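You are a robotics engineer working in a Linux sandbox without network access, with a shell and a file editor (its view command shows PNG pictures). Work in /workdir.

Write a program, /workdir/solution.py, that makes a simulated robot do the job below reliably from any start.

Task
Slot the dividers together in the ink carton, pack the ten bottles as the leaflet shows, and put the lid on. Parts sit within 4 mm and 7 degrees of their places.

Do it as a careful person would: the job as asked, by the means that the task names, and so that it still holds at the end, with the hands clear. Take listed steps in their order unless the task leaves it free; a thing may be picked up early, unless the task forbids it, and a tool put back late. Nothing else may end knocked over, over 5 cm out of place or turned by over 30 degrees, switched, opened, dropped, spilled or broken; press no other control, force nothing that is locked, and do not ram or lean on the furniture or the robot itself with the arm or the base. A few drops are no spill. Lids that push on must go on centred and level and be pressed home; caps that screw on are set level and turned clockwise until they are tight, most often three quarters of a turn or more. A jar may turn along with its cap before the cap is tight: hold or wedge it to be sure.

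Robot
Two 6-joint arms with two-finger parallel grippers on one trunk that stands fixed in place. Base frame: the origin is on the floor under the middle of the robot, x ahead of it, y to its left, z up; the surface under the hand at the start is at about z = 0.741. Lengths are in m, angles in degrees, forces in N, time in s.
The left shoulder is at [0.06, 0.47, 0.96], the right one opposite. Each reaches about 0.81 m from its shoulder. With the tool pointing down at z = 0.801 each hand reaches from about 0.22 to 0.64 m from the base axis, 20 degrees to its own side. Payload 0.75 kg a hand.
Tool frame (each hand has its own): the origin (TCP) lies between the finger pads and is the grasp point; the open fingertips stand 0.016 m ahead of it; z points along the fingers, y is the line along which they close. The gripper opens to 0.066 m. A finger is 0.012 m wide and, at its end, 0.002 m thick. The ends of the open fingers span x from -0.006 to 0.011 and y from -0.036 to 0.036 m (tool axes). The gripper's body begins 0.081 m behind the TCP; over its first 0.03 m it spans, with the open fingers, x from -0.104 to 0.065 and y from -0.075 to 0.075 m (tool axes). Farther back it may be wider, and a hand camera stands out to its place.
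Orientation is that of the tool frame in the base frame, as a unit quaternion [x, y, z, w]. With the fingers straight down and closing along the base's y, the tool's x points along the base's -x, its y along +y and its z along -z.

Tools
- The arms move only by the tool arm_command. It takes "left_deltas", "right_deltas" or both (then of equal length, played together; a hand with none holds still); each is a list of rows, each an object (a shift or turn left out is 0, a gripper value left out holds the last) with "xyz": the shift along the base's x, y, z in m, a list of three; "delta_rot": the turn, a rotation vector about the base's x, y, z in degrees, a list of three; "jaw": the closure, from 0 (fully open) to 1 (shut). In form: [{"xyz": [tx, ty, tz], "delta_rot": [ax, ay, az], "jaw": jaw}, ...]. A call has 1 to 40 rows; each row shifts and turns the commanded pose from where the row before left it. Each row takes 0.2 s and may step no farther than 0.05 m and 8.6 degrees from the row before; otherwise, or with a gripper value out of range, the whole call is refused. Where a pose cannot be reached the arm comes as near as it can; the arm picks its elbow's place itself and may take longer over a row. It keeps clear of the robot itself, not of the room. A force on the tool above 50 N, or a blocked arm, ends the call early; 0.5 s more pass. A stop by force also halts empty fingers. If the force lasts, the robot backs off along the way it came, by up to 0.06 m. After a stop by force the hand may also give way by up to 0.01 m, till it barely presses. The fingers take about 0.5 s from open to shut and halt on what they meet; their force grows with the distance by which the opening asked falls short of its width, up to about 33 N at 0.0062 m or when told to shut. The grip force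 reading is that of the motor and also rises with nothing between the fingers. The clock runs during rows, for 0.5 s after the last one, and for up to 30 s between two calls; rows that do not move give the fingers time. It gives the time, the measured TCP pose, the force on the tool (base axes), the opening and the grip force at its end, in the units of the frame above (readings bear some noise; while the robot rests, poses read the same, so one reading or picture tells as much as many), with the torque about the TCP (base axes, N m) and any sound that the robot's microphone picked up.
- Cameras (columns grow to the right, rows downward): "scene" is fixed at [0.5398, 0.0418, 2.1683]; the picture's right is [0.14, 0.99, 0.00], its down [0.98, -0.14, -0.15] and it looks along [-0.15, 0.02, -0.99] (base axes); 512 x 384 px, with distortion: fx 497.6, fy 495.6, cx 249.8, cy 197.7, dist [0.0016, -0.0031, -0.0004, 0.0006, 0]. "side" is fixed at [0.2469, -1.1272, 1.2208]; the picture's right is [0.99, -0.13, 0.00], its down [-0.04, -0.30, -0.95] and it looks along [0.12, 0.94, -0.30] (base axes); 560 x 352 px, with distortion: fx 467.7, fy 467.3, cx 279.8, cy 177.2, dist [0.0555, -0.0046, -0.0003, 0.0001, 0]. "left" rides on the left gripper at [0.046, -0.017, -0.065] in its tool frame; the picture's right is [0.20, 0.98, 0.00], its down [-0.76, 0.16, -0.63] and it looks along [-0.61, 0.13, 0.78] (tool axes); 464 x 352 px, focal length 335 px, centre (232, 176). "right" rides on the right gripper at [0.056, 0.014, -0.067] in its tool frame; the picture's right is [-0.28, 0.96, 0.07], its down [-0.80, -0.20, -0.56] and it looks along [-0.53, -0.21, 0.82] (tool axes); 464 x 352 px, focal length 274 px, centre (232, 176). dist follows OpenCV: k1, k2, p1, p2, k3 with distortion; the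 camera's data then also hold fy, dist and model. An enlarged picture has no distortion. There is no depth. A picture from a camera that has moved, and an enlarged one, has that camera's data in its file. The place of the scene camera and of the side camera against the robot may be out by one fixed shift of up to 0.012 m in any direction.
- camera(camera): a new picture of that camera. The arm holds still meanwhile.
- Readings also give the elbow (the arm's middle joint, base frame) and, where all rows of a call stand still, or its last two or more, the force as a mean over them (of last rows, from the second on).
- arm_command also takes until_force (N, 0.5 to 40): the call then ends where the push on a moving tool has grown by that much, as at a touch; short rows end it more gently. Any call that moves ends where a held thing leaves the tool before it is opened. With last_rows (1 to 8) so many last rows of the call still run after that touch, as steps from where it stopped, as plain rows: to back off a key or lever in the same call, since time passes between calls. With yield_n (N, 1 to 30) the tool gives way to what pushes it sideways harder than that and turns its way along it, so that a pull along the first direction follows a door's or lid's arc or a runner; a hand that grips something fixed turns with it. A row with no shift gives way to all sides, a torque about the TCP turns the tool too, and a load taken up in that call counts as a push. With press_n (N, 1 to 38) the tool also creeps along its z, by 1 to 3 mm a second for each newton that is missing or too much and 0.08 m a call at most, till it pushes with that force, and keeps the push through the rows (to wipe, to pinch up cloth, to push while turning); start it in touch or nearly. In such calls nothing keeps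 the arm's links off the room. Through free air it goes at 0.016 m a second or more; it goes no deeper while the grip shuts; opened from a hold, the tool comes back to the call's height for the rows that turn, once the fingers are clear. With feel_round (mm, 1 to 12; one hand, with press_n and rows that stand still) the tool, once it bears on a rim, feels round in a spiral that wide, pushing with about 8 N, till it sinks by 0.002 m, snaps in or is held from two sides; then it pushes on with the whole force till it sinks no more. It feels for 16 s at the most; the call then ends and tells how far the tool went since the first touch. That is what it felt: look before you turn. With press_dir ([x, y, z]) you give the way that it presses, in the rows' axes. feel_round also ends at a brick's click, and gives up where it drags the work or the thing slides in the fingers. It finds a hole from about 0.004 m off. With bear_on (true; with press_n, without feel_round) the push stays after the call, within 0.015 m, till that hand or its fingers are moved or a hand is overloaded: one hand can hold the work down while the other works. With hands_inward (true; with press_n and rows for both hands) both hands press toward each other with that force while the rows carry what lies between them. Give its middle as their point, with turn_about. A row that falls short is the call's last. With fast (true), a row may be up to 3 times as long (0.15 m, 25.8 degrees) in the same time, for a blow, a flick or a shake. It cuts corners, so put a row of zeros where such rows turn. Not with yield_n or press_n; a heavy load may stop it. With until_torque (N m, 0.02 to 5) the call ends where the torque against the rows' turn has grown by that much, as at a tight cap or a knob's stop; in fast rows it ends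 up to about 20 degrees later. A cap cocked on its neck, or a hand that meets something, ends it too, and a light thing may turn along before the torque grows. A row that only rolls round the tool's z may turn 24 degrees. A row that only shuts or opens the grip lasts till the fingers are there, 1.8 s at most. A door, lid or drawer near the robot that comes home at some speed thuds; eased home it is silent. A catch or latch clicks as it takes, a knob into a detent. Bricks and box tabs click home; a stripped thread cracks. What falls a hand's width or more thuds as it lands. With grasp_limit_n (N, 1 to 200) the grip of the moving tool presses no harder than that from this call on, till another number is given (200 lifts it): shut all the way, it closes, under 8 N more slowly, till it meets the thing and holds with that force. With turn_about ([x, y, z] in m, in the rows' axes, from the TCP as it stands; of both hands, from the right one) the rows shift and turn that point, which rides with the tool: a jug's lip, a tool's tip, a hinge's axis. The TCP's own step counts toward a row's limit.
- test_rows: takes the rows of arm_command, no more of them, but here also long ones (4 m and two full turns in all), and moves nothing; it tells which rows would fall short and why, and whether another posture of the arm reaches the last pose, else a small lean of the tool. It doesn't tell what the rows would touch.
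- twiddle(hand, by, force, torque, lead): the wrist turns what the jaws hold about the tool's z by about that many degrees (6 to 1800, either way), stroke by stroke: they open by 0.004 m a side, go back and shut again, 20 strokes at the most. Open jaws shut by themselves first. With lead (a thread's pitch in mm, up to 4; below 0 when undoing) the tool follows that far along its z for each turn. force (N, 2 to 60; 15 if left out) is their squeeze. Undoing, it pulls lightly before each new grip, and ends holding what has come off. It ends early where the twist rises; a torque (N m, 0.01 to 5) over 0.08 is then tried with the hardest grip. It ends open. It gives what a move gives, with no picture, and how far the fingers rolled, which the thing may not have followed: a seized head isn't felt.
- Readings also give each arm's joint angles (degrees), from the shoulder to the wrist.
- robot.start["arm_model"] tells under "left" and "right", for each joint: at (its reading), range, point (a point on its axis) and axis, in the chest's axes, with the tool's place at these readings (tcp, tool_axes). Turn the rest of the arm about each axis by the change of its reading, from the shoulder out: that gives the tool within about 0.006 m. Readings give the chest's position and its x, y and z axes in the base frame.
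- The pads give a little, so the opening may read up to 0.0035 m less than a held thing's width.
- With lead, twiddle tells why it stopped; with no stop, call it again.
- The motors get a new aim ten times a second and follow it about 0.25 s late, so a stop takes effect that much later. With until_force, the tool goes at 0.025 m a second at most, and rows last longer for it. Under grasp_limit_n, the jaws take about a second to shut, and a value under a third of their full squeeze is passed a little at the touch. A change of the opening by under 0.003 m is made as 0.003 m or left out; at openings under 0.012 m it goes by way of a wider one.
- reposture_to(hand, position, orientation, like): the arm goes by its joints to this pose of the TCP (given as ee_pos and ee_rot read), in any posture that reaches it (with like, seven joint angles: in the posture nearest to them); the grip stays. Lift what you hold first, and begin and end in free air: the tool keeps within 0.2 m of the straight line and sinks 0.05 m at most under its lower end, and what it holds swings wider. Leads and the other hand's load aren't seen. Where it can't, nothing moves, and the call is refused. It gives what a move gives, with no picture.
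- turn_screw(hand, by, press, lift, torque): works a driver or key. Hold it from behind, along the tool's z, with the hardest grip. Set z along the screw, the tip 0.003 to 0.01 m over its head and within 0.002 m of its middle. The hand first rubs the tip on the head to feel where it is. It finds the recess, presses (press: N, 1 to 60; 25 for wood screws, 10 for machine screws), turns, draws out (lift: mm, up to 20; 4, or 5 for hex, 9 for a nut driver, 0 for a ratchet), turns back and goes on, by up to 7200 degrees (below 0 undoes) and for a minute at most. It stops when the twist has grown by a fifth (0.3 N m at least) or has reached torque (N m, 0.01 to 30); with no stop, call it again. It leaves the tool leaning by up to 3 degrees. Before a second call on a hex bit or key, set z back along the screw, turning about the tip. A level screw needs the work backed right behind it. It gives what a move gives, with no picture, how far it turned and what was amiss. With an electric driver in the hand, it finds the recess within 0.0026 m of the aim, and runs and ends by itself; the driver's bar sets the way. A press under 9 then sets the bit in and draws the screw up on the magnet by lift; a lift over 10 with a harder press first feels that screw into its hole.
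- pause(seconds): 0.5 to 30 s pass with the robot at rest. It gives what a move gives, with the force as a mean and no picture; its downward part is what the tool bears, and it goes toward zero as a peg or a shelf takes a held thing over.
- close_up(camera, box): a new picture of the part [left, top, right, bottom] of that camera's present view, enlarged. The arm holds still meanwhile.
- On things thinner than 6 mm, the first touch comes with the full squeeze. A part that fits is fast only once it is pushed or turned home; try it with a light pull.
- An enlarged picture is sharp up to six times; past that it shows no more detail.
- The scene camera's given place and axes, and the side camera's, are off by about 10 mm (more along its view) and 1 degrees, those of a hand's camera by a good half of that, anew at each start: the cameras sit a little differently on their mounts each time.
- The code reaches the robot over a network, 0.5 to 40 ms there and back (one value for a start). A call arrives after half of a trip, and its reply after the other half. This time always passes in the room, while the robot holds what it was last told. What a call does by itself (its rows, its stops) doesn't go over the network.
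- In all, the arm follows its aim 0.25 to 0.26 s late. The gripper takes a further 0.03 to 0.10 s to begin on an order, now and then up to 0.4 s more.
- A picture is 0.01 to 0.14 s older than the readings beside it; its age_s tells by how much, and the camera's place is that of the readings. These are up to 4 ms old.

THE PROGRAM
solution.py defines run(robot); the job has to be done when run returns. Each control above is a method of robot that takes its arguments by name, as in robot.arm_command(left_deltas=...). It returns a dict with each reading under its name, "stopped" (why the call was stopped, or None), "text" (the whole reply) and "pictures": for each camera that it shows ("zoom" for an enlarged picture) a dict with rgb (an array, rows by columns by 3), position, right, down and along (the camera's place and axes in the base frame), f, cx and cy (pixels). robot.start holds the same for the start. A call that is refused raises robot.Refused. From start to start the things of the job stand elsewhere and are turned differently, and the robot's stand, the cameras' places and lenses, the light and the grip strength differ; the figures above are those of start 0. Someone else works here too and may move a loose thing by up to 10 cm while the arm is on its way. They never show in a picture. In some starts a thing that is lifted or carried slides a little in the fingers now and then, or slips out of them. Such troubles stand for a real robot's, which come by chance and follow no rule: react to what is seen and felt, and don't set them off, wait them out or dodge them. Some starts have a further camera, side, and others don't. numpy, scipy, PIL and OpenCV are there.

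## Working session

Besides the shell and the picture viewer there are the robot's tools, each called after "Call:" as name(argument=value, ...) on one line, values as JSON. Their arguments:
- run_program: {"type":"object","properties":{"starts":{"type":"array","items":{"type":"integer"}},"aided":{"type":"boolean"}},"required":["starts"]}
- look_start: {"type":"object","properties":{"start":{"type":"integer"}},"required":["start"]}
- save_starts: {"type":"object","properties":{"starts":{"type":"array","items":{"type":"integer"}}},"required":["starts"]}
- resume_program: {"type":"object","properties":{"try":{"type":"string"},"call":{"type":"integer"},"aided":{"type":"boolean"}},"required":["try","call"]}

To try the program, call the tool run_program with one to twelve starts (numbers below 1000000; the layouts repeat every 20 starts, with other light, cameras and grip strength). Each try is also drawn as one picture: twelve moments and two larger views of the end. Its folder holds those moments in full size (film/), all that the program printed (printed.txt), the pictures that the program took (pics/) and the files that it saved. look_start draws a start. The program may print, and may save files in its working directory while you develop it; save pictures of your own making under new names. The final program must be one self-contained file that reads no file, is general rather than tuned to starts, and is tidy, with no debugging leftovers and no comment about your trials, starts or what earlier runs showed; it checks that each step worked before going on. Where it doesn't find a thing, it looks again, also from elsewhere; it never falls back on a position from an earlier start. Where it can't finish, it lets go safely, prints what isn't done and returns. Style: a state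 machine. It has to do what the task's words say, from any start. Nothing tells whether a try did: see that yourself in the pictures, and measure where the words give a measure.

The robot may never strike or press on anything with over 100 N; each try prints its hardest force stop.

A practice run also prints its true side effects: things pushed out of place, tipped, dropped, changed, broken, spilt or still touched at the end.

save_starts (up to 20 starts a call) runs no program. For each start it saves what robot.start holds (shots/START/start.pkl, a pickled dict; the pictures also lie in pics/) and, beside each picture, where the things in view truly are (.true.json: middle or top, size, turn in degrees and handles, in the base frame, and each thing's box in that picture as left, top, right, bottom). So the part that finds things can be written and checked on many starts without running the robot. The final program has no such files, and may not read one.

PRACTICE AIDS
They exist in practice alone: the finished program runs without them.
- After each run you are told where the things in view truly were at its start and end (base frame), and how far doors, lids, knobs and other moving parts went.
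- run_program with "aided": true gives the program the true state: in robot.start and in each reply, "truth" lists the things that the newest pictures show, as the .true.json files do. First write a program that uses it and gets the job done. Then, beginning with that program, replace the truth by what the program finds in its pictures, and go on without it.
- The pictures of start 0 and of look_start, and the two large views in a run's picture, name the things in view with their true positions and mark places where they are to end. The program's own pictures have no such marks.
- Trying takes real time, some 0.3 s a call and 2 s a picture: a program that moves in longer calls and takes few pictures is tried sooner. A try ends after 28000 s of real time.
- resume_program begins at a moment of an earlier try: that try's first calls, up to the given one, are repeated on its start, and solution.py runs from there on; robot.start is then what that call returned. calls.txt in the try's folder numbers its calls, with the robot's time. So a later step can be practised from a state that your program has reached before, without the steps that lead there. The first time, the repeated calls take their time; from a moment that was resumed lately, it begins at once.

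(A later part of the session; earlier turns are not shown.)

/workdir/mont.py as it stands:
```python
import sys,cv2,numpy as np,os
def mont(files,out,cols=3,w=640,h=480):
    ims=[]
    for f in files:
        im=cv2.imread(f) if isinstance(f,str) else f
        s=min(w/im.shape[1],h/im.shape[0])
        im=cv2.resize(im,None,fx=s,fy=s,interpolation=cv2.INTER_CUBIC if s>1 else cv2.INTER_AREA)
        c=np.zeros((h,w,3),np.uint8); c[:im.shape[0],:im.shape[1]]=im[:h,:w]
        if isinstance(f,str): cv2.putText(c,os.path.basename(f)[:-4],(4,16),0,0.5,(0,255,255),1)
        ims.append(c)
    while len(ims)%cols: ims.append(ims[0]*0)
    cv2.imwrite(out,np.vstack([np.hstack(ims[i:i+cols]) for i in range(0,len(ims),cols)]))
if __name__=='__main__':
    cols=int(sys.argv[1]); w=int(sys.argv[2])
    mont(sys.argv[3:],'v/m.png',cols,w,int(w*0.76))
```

View /workdir/v/m.png

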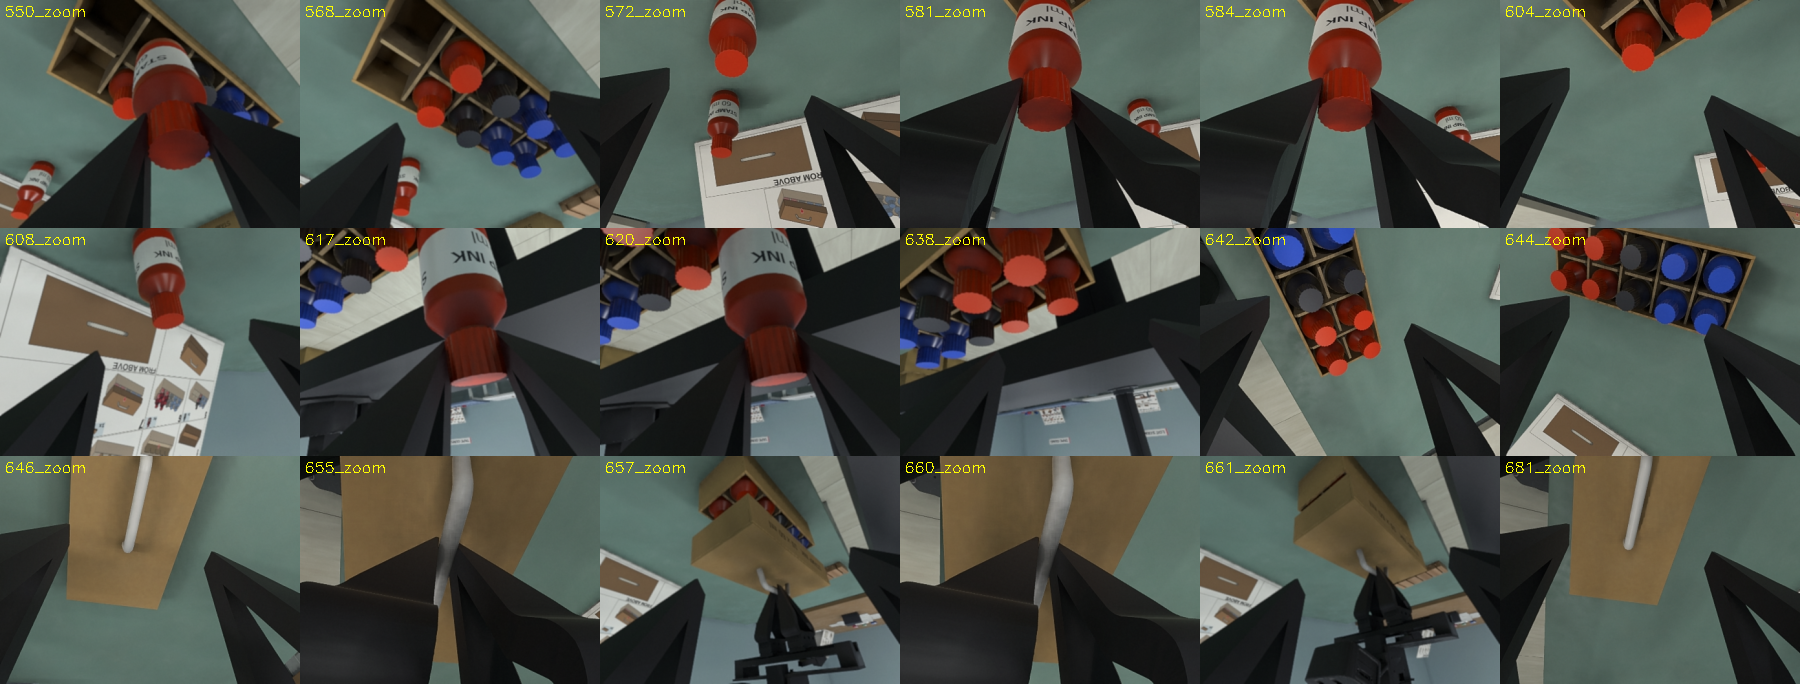

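```bash
cd /workdir && f=""; for s in 890 891 892 893 894 895 896 897 898 899; do f="$f $(ls runs/052_start$s/pics/*.png | tail -9 | head -3)"; done; python3 mont.py 6 300 $f; sed -n '/def put_lid\|def close_carton\|def cover/,+5p' solution.py | head -20; grep -n -i "lid" solution.py | sed -n 1,90p
```

```text
    def cover(self, points, margin):
        """Marks the convex hull of these points of the base frame as hidden."""
        points = carry(inv(self.frame.pose), points)
        points = (points[points[:, 2] > 2 * MM, None] + margin * radials(6)).reshape(-1, 3)
        if len(points):
            cv2.fillConvexPoly(self.clear, cv2.convexHull(self.project(points).astype(np.int32)), 0)
1:"""Packs the ink carton: slots the dividers together, puts in the ten bottles, fits the lid.
142:    with np.errstate(invalid="ignore"):
267:LID_SIZE, HANDLE_LENGTH, HANDLE_HEIGHT, HANDLE_RADIUS = (229.0, 99.15, 43.7), 78.0, 67.65, 3.85
286:    boxes, drums: solids, for what it hides and what may hit it.
297:        """No solid part is farther than this from the origin."""
360:def lid_shape():
361:    shape, end, height = block_shape(LID_SIZE, 0.55), HANDLE_LENGTH / 2, HANDLE_HEIGHT
363:    shape.add_box((-end - HANDLE_RADIUS, -HANDLE_RADIUS, LID_SIZE[2]),
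473:CARTON, LID, LEAFLET = carton_shape(), lid_shape(), leaflet_shape()
481:    """How far points of the shape's own frame are from its solids; below zero inside."""
491:    """Points round the top and the foot of a shape's solids."""
498:    """Which points the solids, grown by the margin, hide from the eye."""
825:        self.lid, self.rack = Thing(self, "lid", LID), Thing(self, "rack", RACK)
830:        self.things = [self.carton, self.lid, self.rack] + self.dividers + self.bottles + [self.leaflet]
849:    def solids(self, *apart_from):
853:    def distance(self, points, solids, far=0.1):
854:        """How far points are from the nearest of the solids, up to a limit."""
856:        for shape, pose in solids:
888:        cov, others = self.doubt(picture, thing), self.solids(thing)
955:    def slide_along(self, picture, divider):
986:        root, solids = root_of(jacobian @ self.belief.cov @ jacobian.T), self.solids()
991:                       for shape, pose in solids) - 0.02 * np.sum(guesses ** 2, axis=1)
1010:                   for shape, other in self.solids(*apart_from))
1039:        for thing in (self.lid, self.carton, self.rack):
1109:            self.slide_along(picture, divider)
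1247:    def clearance(self, poses, gap, solids):
1248:        """The least distance from the hand, at each of these poses, to the table, the solids and the robot.
1255:        distances = [points[..., 2] - self.world.table.pose[2, 3], self.world.distance(points, solids),
1260:    def elbow_room(self, poses, solids):
1264:        return np.minimum(self.clearance(poses, FULL_GAP, solids), apart)
1388:        solids, routes = self.world.solids(*held), []
1400:            clearance = self.elbow_room(poses, solids).min()
1403:                clearance = min(clearance, self.world.distance(skin, solids).min())
1444:                + np.where(self.elbow_room(poses, self.world.solids()) > 0.05, 0, np.inf))
1546:        elif thing is world.lid:
1560:    def awkwardness(self, arm, tools, gap, solids, lift=CARRYING_HEIGHT):
1568:            clearance = piecemeal(lambda part: arm.clearance(part, gap, solids), way, 40).min(axis=1)
1578:        solids, best, bar = self.world.solids(thing), None, np.inf
1581:                                      handling.opening, solids)
1589:                         + self.awkwardness(arm, base.pose @ ends @ handling.grips[k], handling.opening, solids))
1606:        costs = self.awkwardness(helper, tools, 0.028, self.world.solids(divider), lift=0) + (tilts / 50) ** 2
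1636:    def crowding(self, shape, places, solids):
1637:        """How near the solids come to a shape that is put at each of these places on the table."""
1644:        for other, pose in solids:
1661:        cost = 2 * self.effort(worker, slots, [0]).max(axis=1) + self.effort(self.nearest_arm(world.lid), places, [0])
1670:        room = self.crowding(CARTON, places, world.solids(world.carton, *world.bottles))
1688:        solids = world.solids(thing) + ([] if reserved is None else [(CARTON, reserved)])
1689:        room = self.crowding(thing.shape, places, solids)
1777:        return steps + [([world.lid], sized(0, 0, [FLOOR + BOTTLE_HEIGHT + WALL - LID_SIZE[2]]))]
1801:                    and (holder is not world.rack or world.slide_along(picture, thing))):
1831:            things = [thing for thing in [world.carton, world.rack, world.lid] + world.bottles if thing.found]
1865:        """Before the lid hides them, checks that no part has been pushed out of its place by a later one.
1870:        self.look_over_carton(self.planner.nearest_arm(world.lid))
1898:        if parts == [world.lid] and self.reviews_left:
2031:        """Measures how the thing sits in the fingers, as it may have slid or swung between them."""
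2033:        if move.thing is world.lid:
2074:        offset *= ramp((move.thing.pose - move.base.pose)[2, 3], 0.02, 0.05) * (move.thing is not self.world.lid)
2122:        """Brings the load to just above the rim. The lid hides the carton from the hand that holds it."""
2123:        move, is_lid = self.move, self.move.thing is self.world.lid
2125:        if is_lid:
2130:        if not is_lid:
2132:        if is_lid or self.tries > 1:
2133:            self.watch(with_holder=not is_lid)
2148:            at_rim = before > entry - 0.008 or move.thing is self.world.lid
2223:        if thing is self.world.lid and self.is_holding():
2226:                raise Setback("there is nothing under the lid")
2314:        left = [part.name for part in world.dividers + world.bottles + [world.lid]
2316:        print(f"Not done, not in place: {', '.join(left)}." if left else "The carton is packed and its lid is on.")
```

View /workdir/v/m.png

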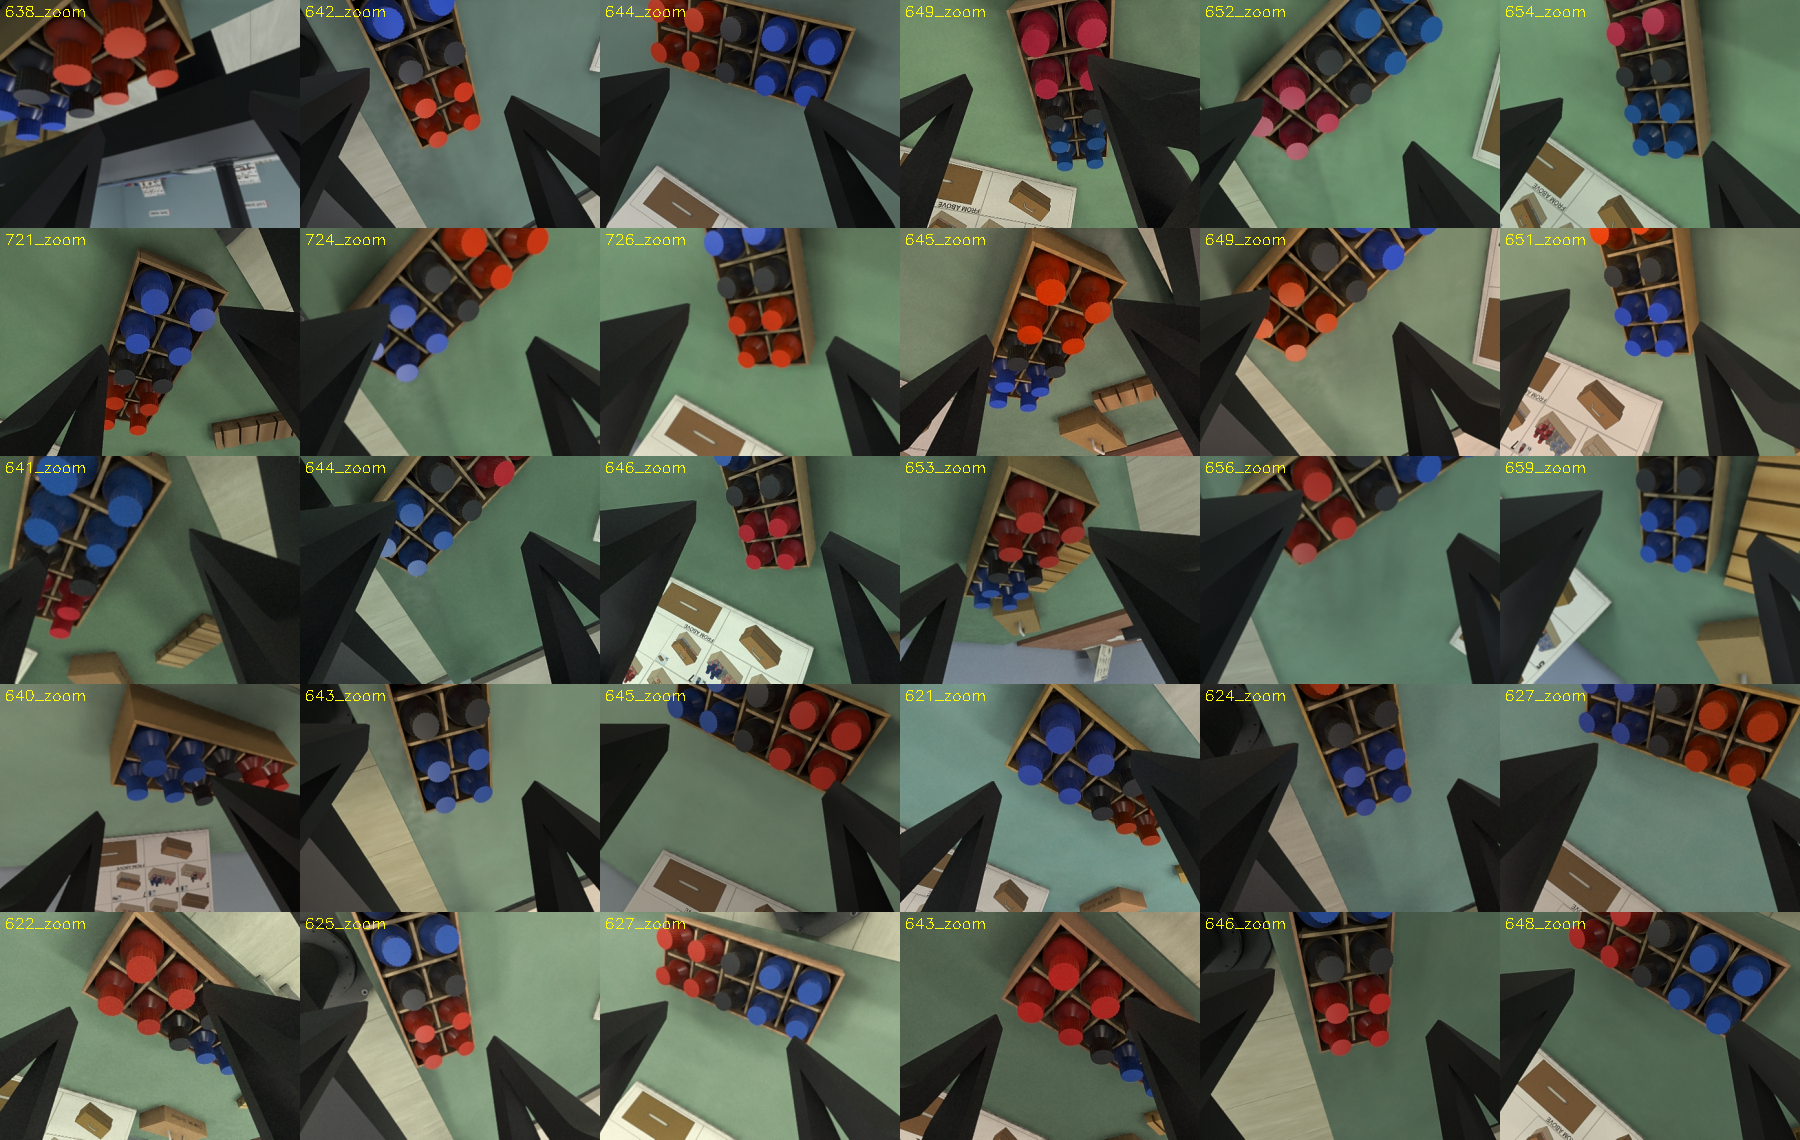

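```bash
cd /workdir && python3 mont.py 4 500 runs/052_start89*/film/08_*.png; cp v/m.png v/m1.png; python3 mont.py 15 130 $(ls runs/052_start892/pics/*.png | tail -135); cp v/m.png v/m2.png; python3 mont.py 15 130 $(ls runs/052_start894/pics/*.png | tail -120); cp v/m.png v/m3.png; sed -n 1765,1800p solution.py; sed -n 2215,2262p solution.py
```

```text
                state = self.recover if self.setbacks <= MOST_SETBACKS else self.give_up

    # What is to be done.

    def steps(self):
        """The leaflet's steps: for each the parts that it takes and their seats in the carton."""
        world, sized = self.world, self.world.sized
        steps = [([world.long_divider], sized(0, 0, [FLOOR]))]
        for slots in (SLOTS[:2], SLOTS[2:]):
            steps.append((world.short_dividers, sized(slots, 0, FLOOR) @ turn("z", np.pi / 2)))
        for column, ink in zip(range(2, -3, -1), np.repeat(self.inks, (2, 1, 2))):
            steps.append((world.bottles_of(ink), sized(self.left_end * column * CELL_PITCH, [-21.8, 21.8], FLOOR)))
        return steps + [([world.lid], sized(0, 0, [FLOOR + BOTTLE_HEIGHT + WALL - LID_SIZE[2]]))]

    def next_step(self):
        """The loose parts and the empty seats of the first step that is not done."""
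        for parts, seats in self.steps():
            empty = [seat for seat in seats
                     if not any(part.seat is not None and norm(part.seat - seat) < 0.01 for part in parts)]
            if empty:
                return [part for part in parts if part.seat is None], np.array(empty)
        return [], []

    # Looking.

    def use(self, arm):
        for other in self.arms:
            if other not in (arm, self.helper):
                other.park()

    def sight(self, arm, thing):
        """Checks that a thing is about where it is thought to be; if need be, from other sides too."""
        world, holder = self.world, self.world.holder(thing.frame.parent) or thing
        second_looks = (self.cameras.close_look(arm, raised(thing.pose, 0.05), *view) for view in SECOND_VIEWS)
        for picture in filter(None, itertools.chain([self.cameras.from_hand(arm)], second_looks)):
            if (world.measure_with_contents(picture, holder)[thing]
        self.look_at_load()
        arm.go(self.place_pose(0.014), pace=0.005)
        self.centre(3)
        return self.lower

    def release(self):
        move = self.move
        arm, thing = move.arm, move.thing
        if thing is self.world.lid and self.is_holding():
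            arm.go(self.place_pose(-0.012), pace=0.004, touching=True)
            if self.lift() < -0.006:
                raise Setback("there is nothing under the lid")
            arm.go(self.place_pose(), pace=0.004, touching=True)
        arm.set_gap(move.handling.opening)
        if self.holder():
            doubt = IN_CELL if thing in self.world.bottles else ON_EDGE if self.stands_alone() else SEATED
            thing.put(move.base, move.place, doubt)
        else:
            anchor = self.world.bottle_side if thing.is_lying else IDENTITY
            thing.put(move.base, on_ground(thing.pose @ anchor) @ inv(anchor), 2 * NUDGED + KNOWN, anchor)
        arm.withdraw()
        return self.verify

    def verify(self):
        move, world = self.move, self.world
        self.sight(move.arm, move.thing)
        if move.thing in world.short_dividers and all(divider.seat is None for divider in world.short_dividers):
            self.sight(move.arm, world.long_divider)
        if move.seat is None:
            self.detours += 1
            self.carton_placed |= move.thing is world.carton
            return self.choose
        if move.thing.misfit(move.seat) > DOUBTFUL_MISFIT:
            self.dismiss_helper()
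            self.look_over_carton(move.arm)
        if move.thing.misfit(move.seat) > BAD_MISFIT or not self.is_in_place(IN_PLACE):
            raise Setback(f"the {move.thing.name} does not sit right")
        move.thing.seat, self.setbacks, self.detours = move.seat, 0, 0
        return self.choose

    # After a setback, and at the end.

    def let_go(self):
        self.move.arm.set_gap(self.move.handling.opening)
        self.world.lose(self.move.thing)
        self.move.arm.withdraw()

    def put_back(self):
```

View /workdir/v/m1.png

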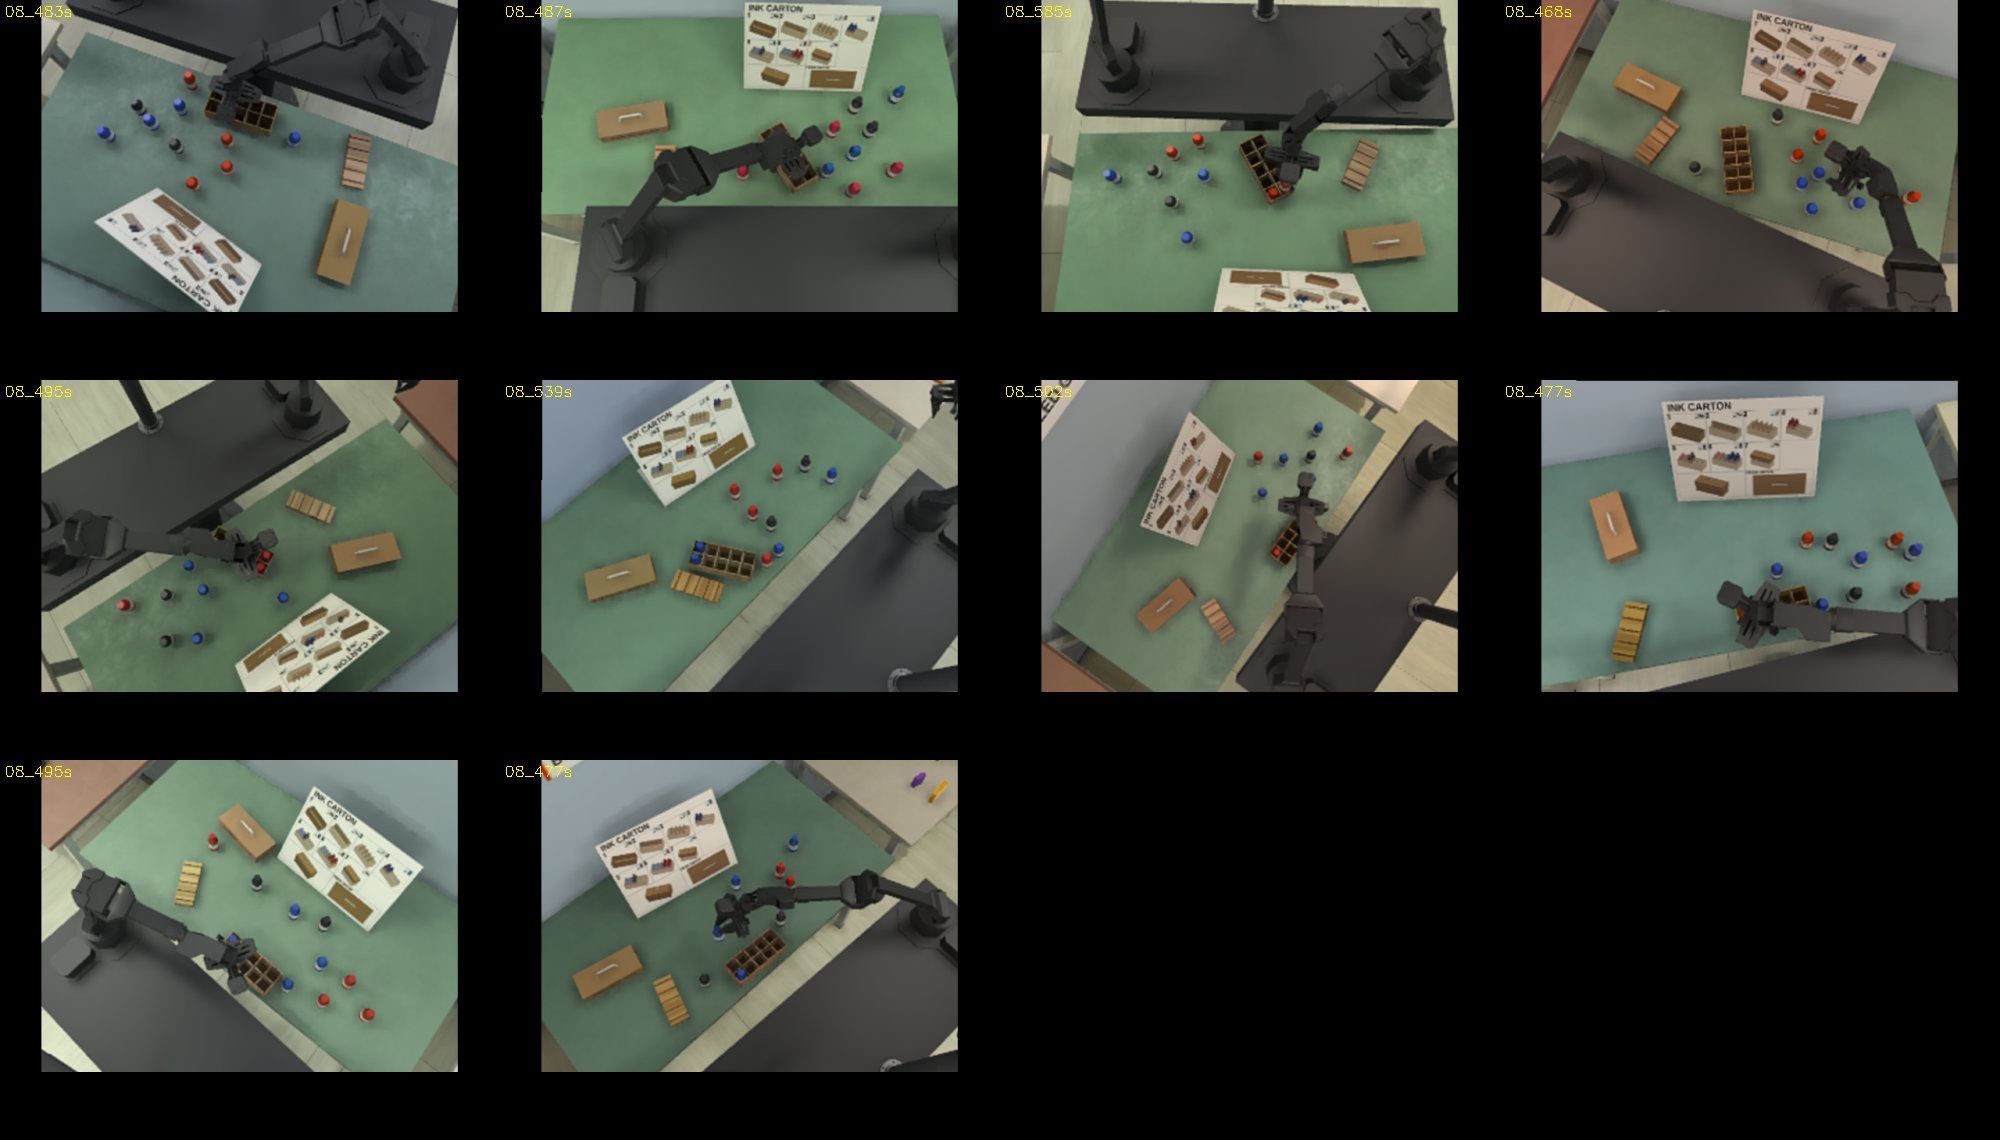

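View /workdir/v/m2.png

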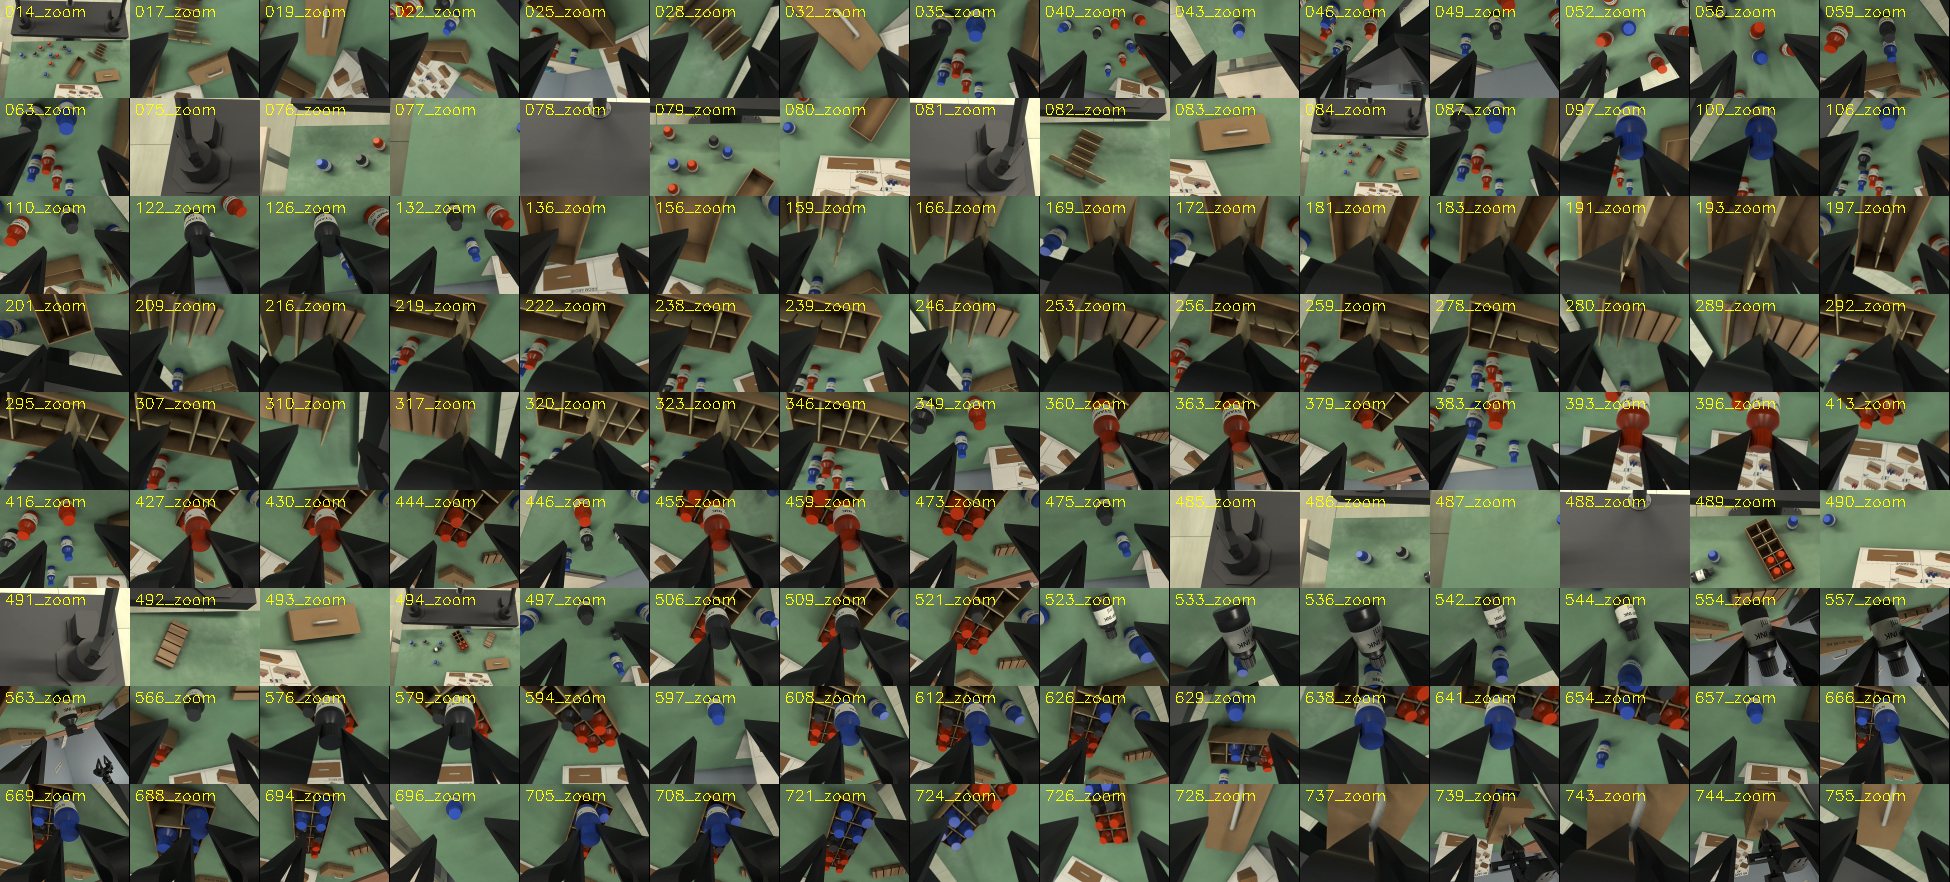

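View /workdir/v/m3.png

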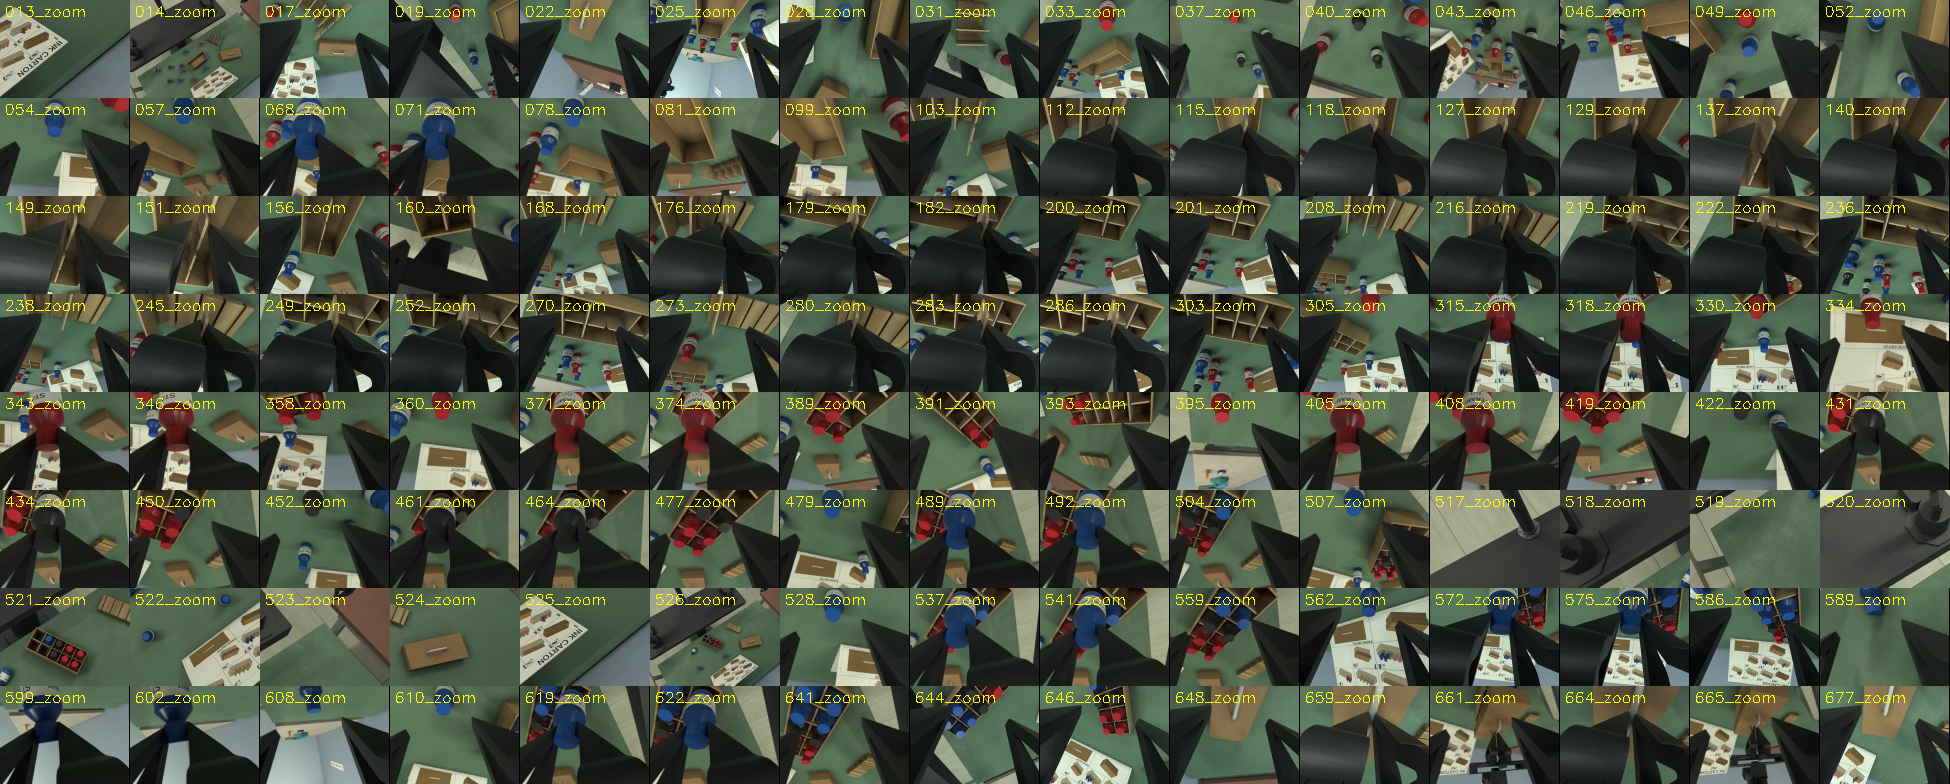

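```bash
cd /workdir && python3 - <<'E'
import cv2,glob
from mont import mont
ims=[cv2.imread(f)[600:,640:] for f in sorted(glob.glob('runs/052_start89*/film.png'))]
mont(ims,'v/m.png',4,480,300)
E
grep -n "BAD_MISFIT\|DOUBTFUL_MISFIT\|^IN_PLACE\|IN_PLACE *[,=]" solution.py | head; sed -n '/def misfit/,+10p;/def is_in_place/,+8p' solution.py; cmp solution.py runs/052_start899/solution.py && echo unchanged; grep -n "open(\|pickle\|imwrite\|truth\|np.load\|np.save" solution.py
```

```text
1739:IN_PLACE = spread(3.8, 3.8, 3.8, 6, 6, 6)
1740:DOUBTFUL_MISFIT, BAD_MISFIT = 0.58, 0.83
1872:        self.reviews_left = self.reviews_left - 1 if worst.misfit(worst.seat) > BAD_MISFIT else 0
2247:        if move.thing.misfit(move.seat) > DOUBTFUL_MISFIT:
2250:        if move.thing.misfit(move.seat) > BAD_MISFIT or not self.is_in_place(IN_PLACE):
    def misfit(self, seat):
        """How far aside or askew of a seat in the carton the thing is; 1 is as much as the task allows.

        It is judged by its top, as the other parts hide its foot.
        """
        aside = (self.local - seat)[:2] @ [0, 0, self.shape.height, 1]
        askew = 0 if len(self.shape.drums) else abs(np.sin(yaw_of(inv(seat) @ self.local)))
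        return max(norm(aside) / (4 * MM), askew / (7 * DEG))


class World:
    def is_in_place(self, tolerance):
        miss = to_step(inv(self.move.base.pose @ self.move.place) @ self.move.thing.pose)
        return np.all(np.abs(miss * [1, 1, 1, 1, 1, self.move.thing not in self.world.bottles]) < tolerance)

    def look_at_holder(self, picture):
        """If the holder has been moved, it is not enough to see its sides: they do not show how far along it went."""
        holder, world = self.holder(), self.world
        if holder and (world.measure_with_contents(picture, holder)[holder] == 0
                       or np.trace(world.doubt(picture, holder)[:2, :2]) > (6 * MM) ** 2):
unchanged
```

View /workdir/v/m.png

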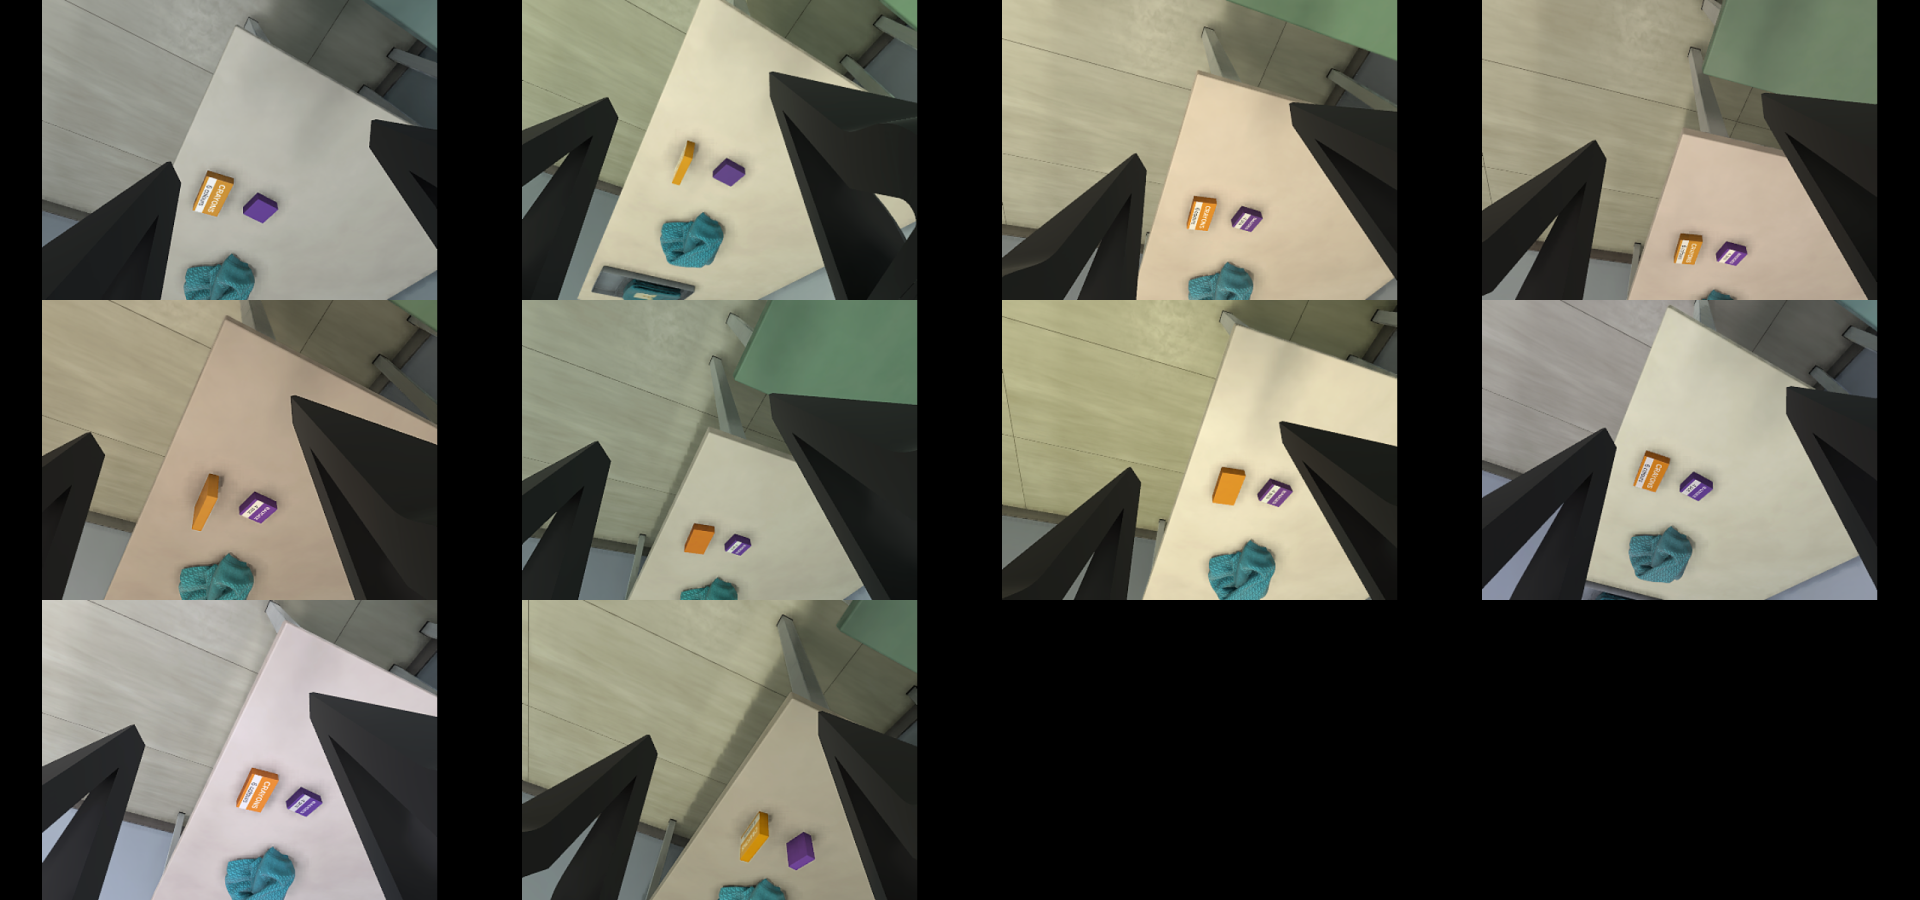

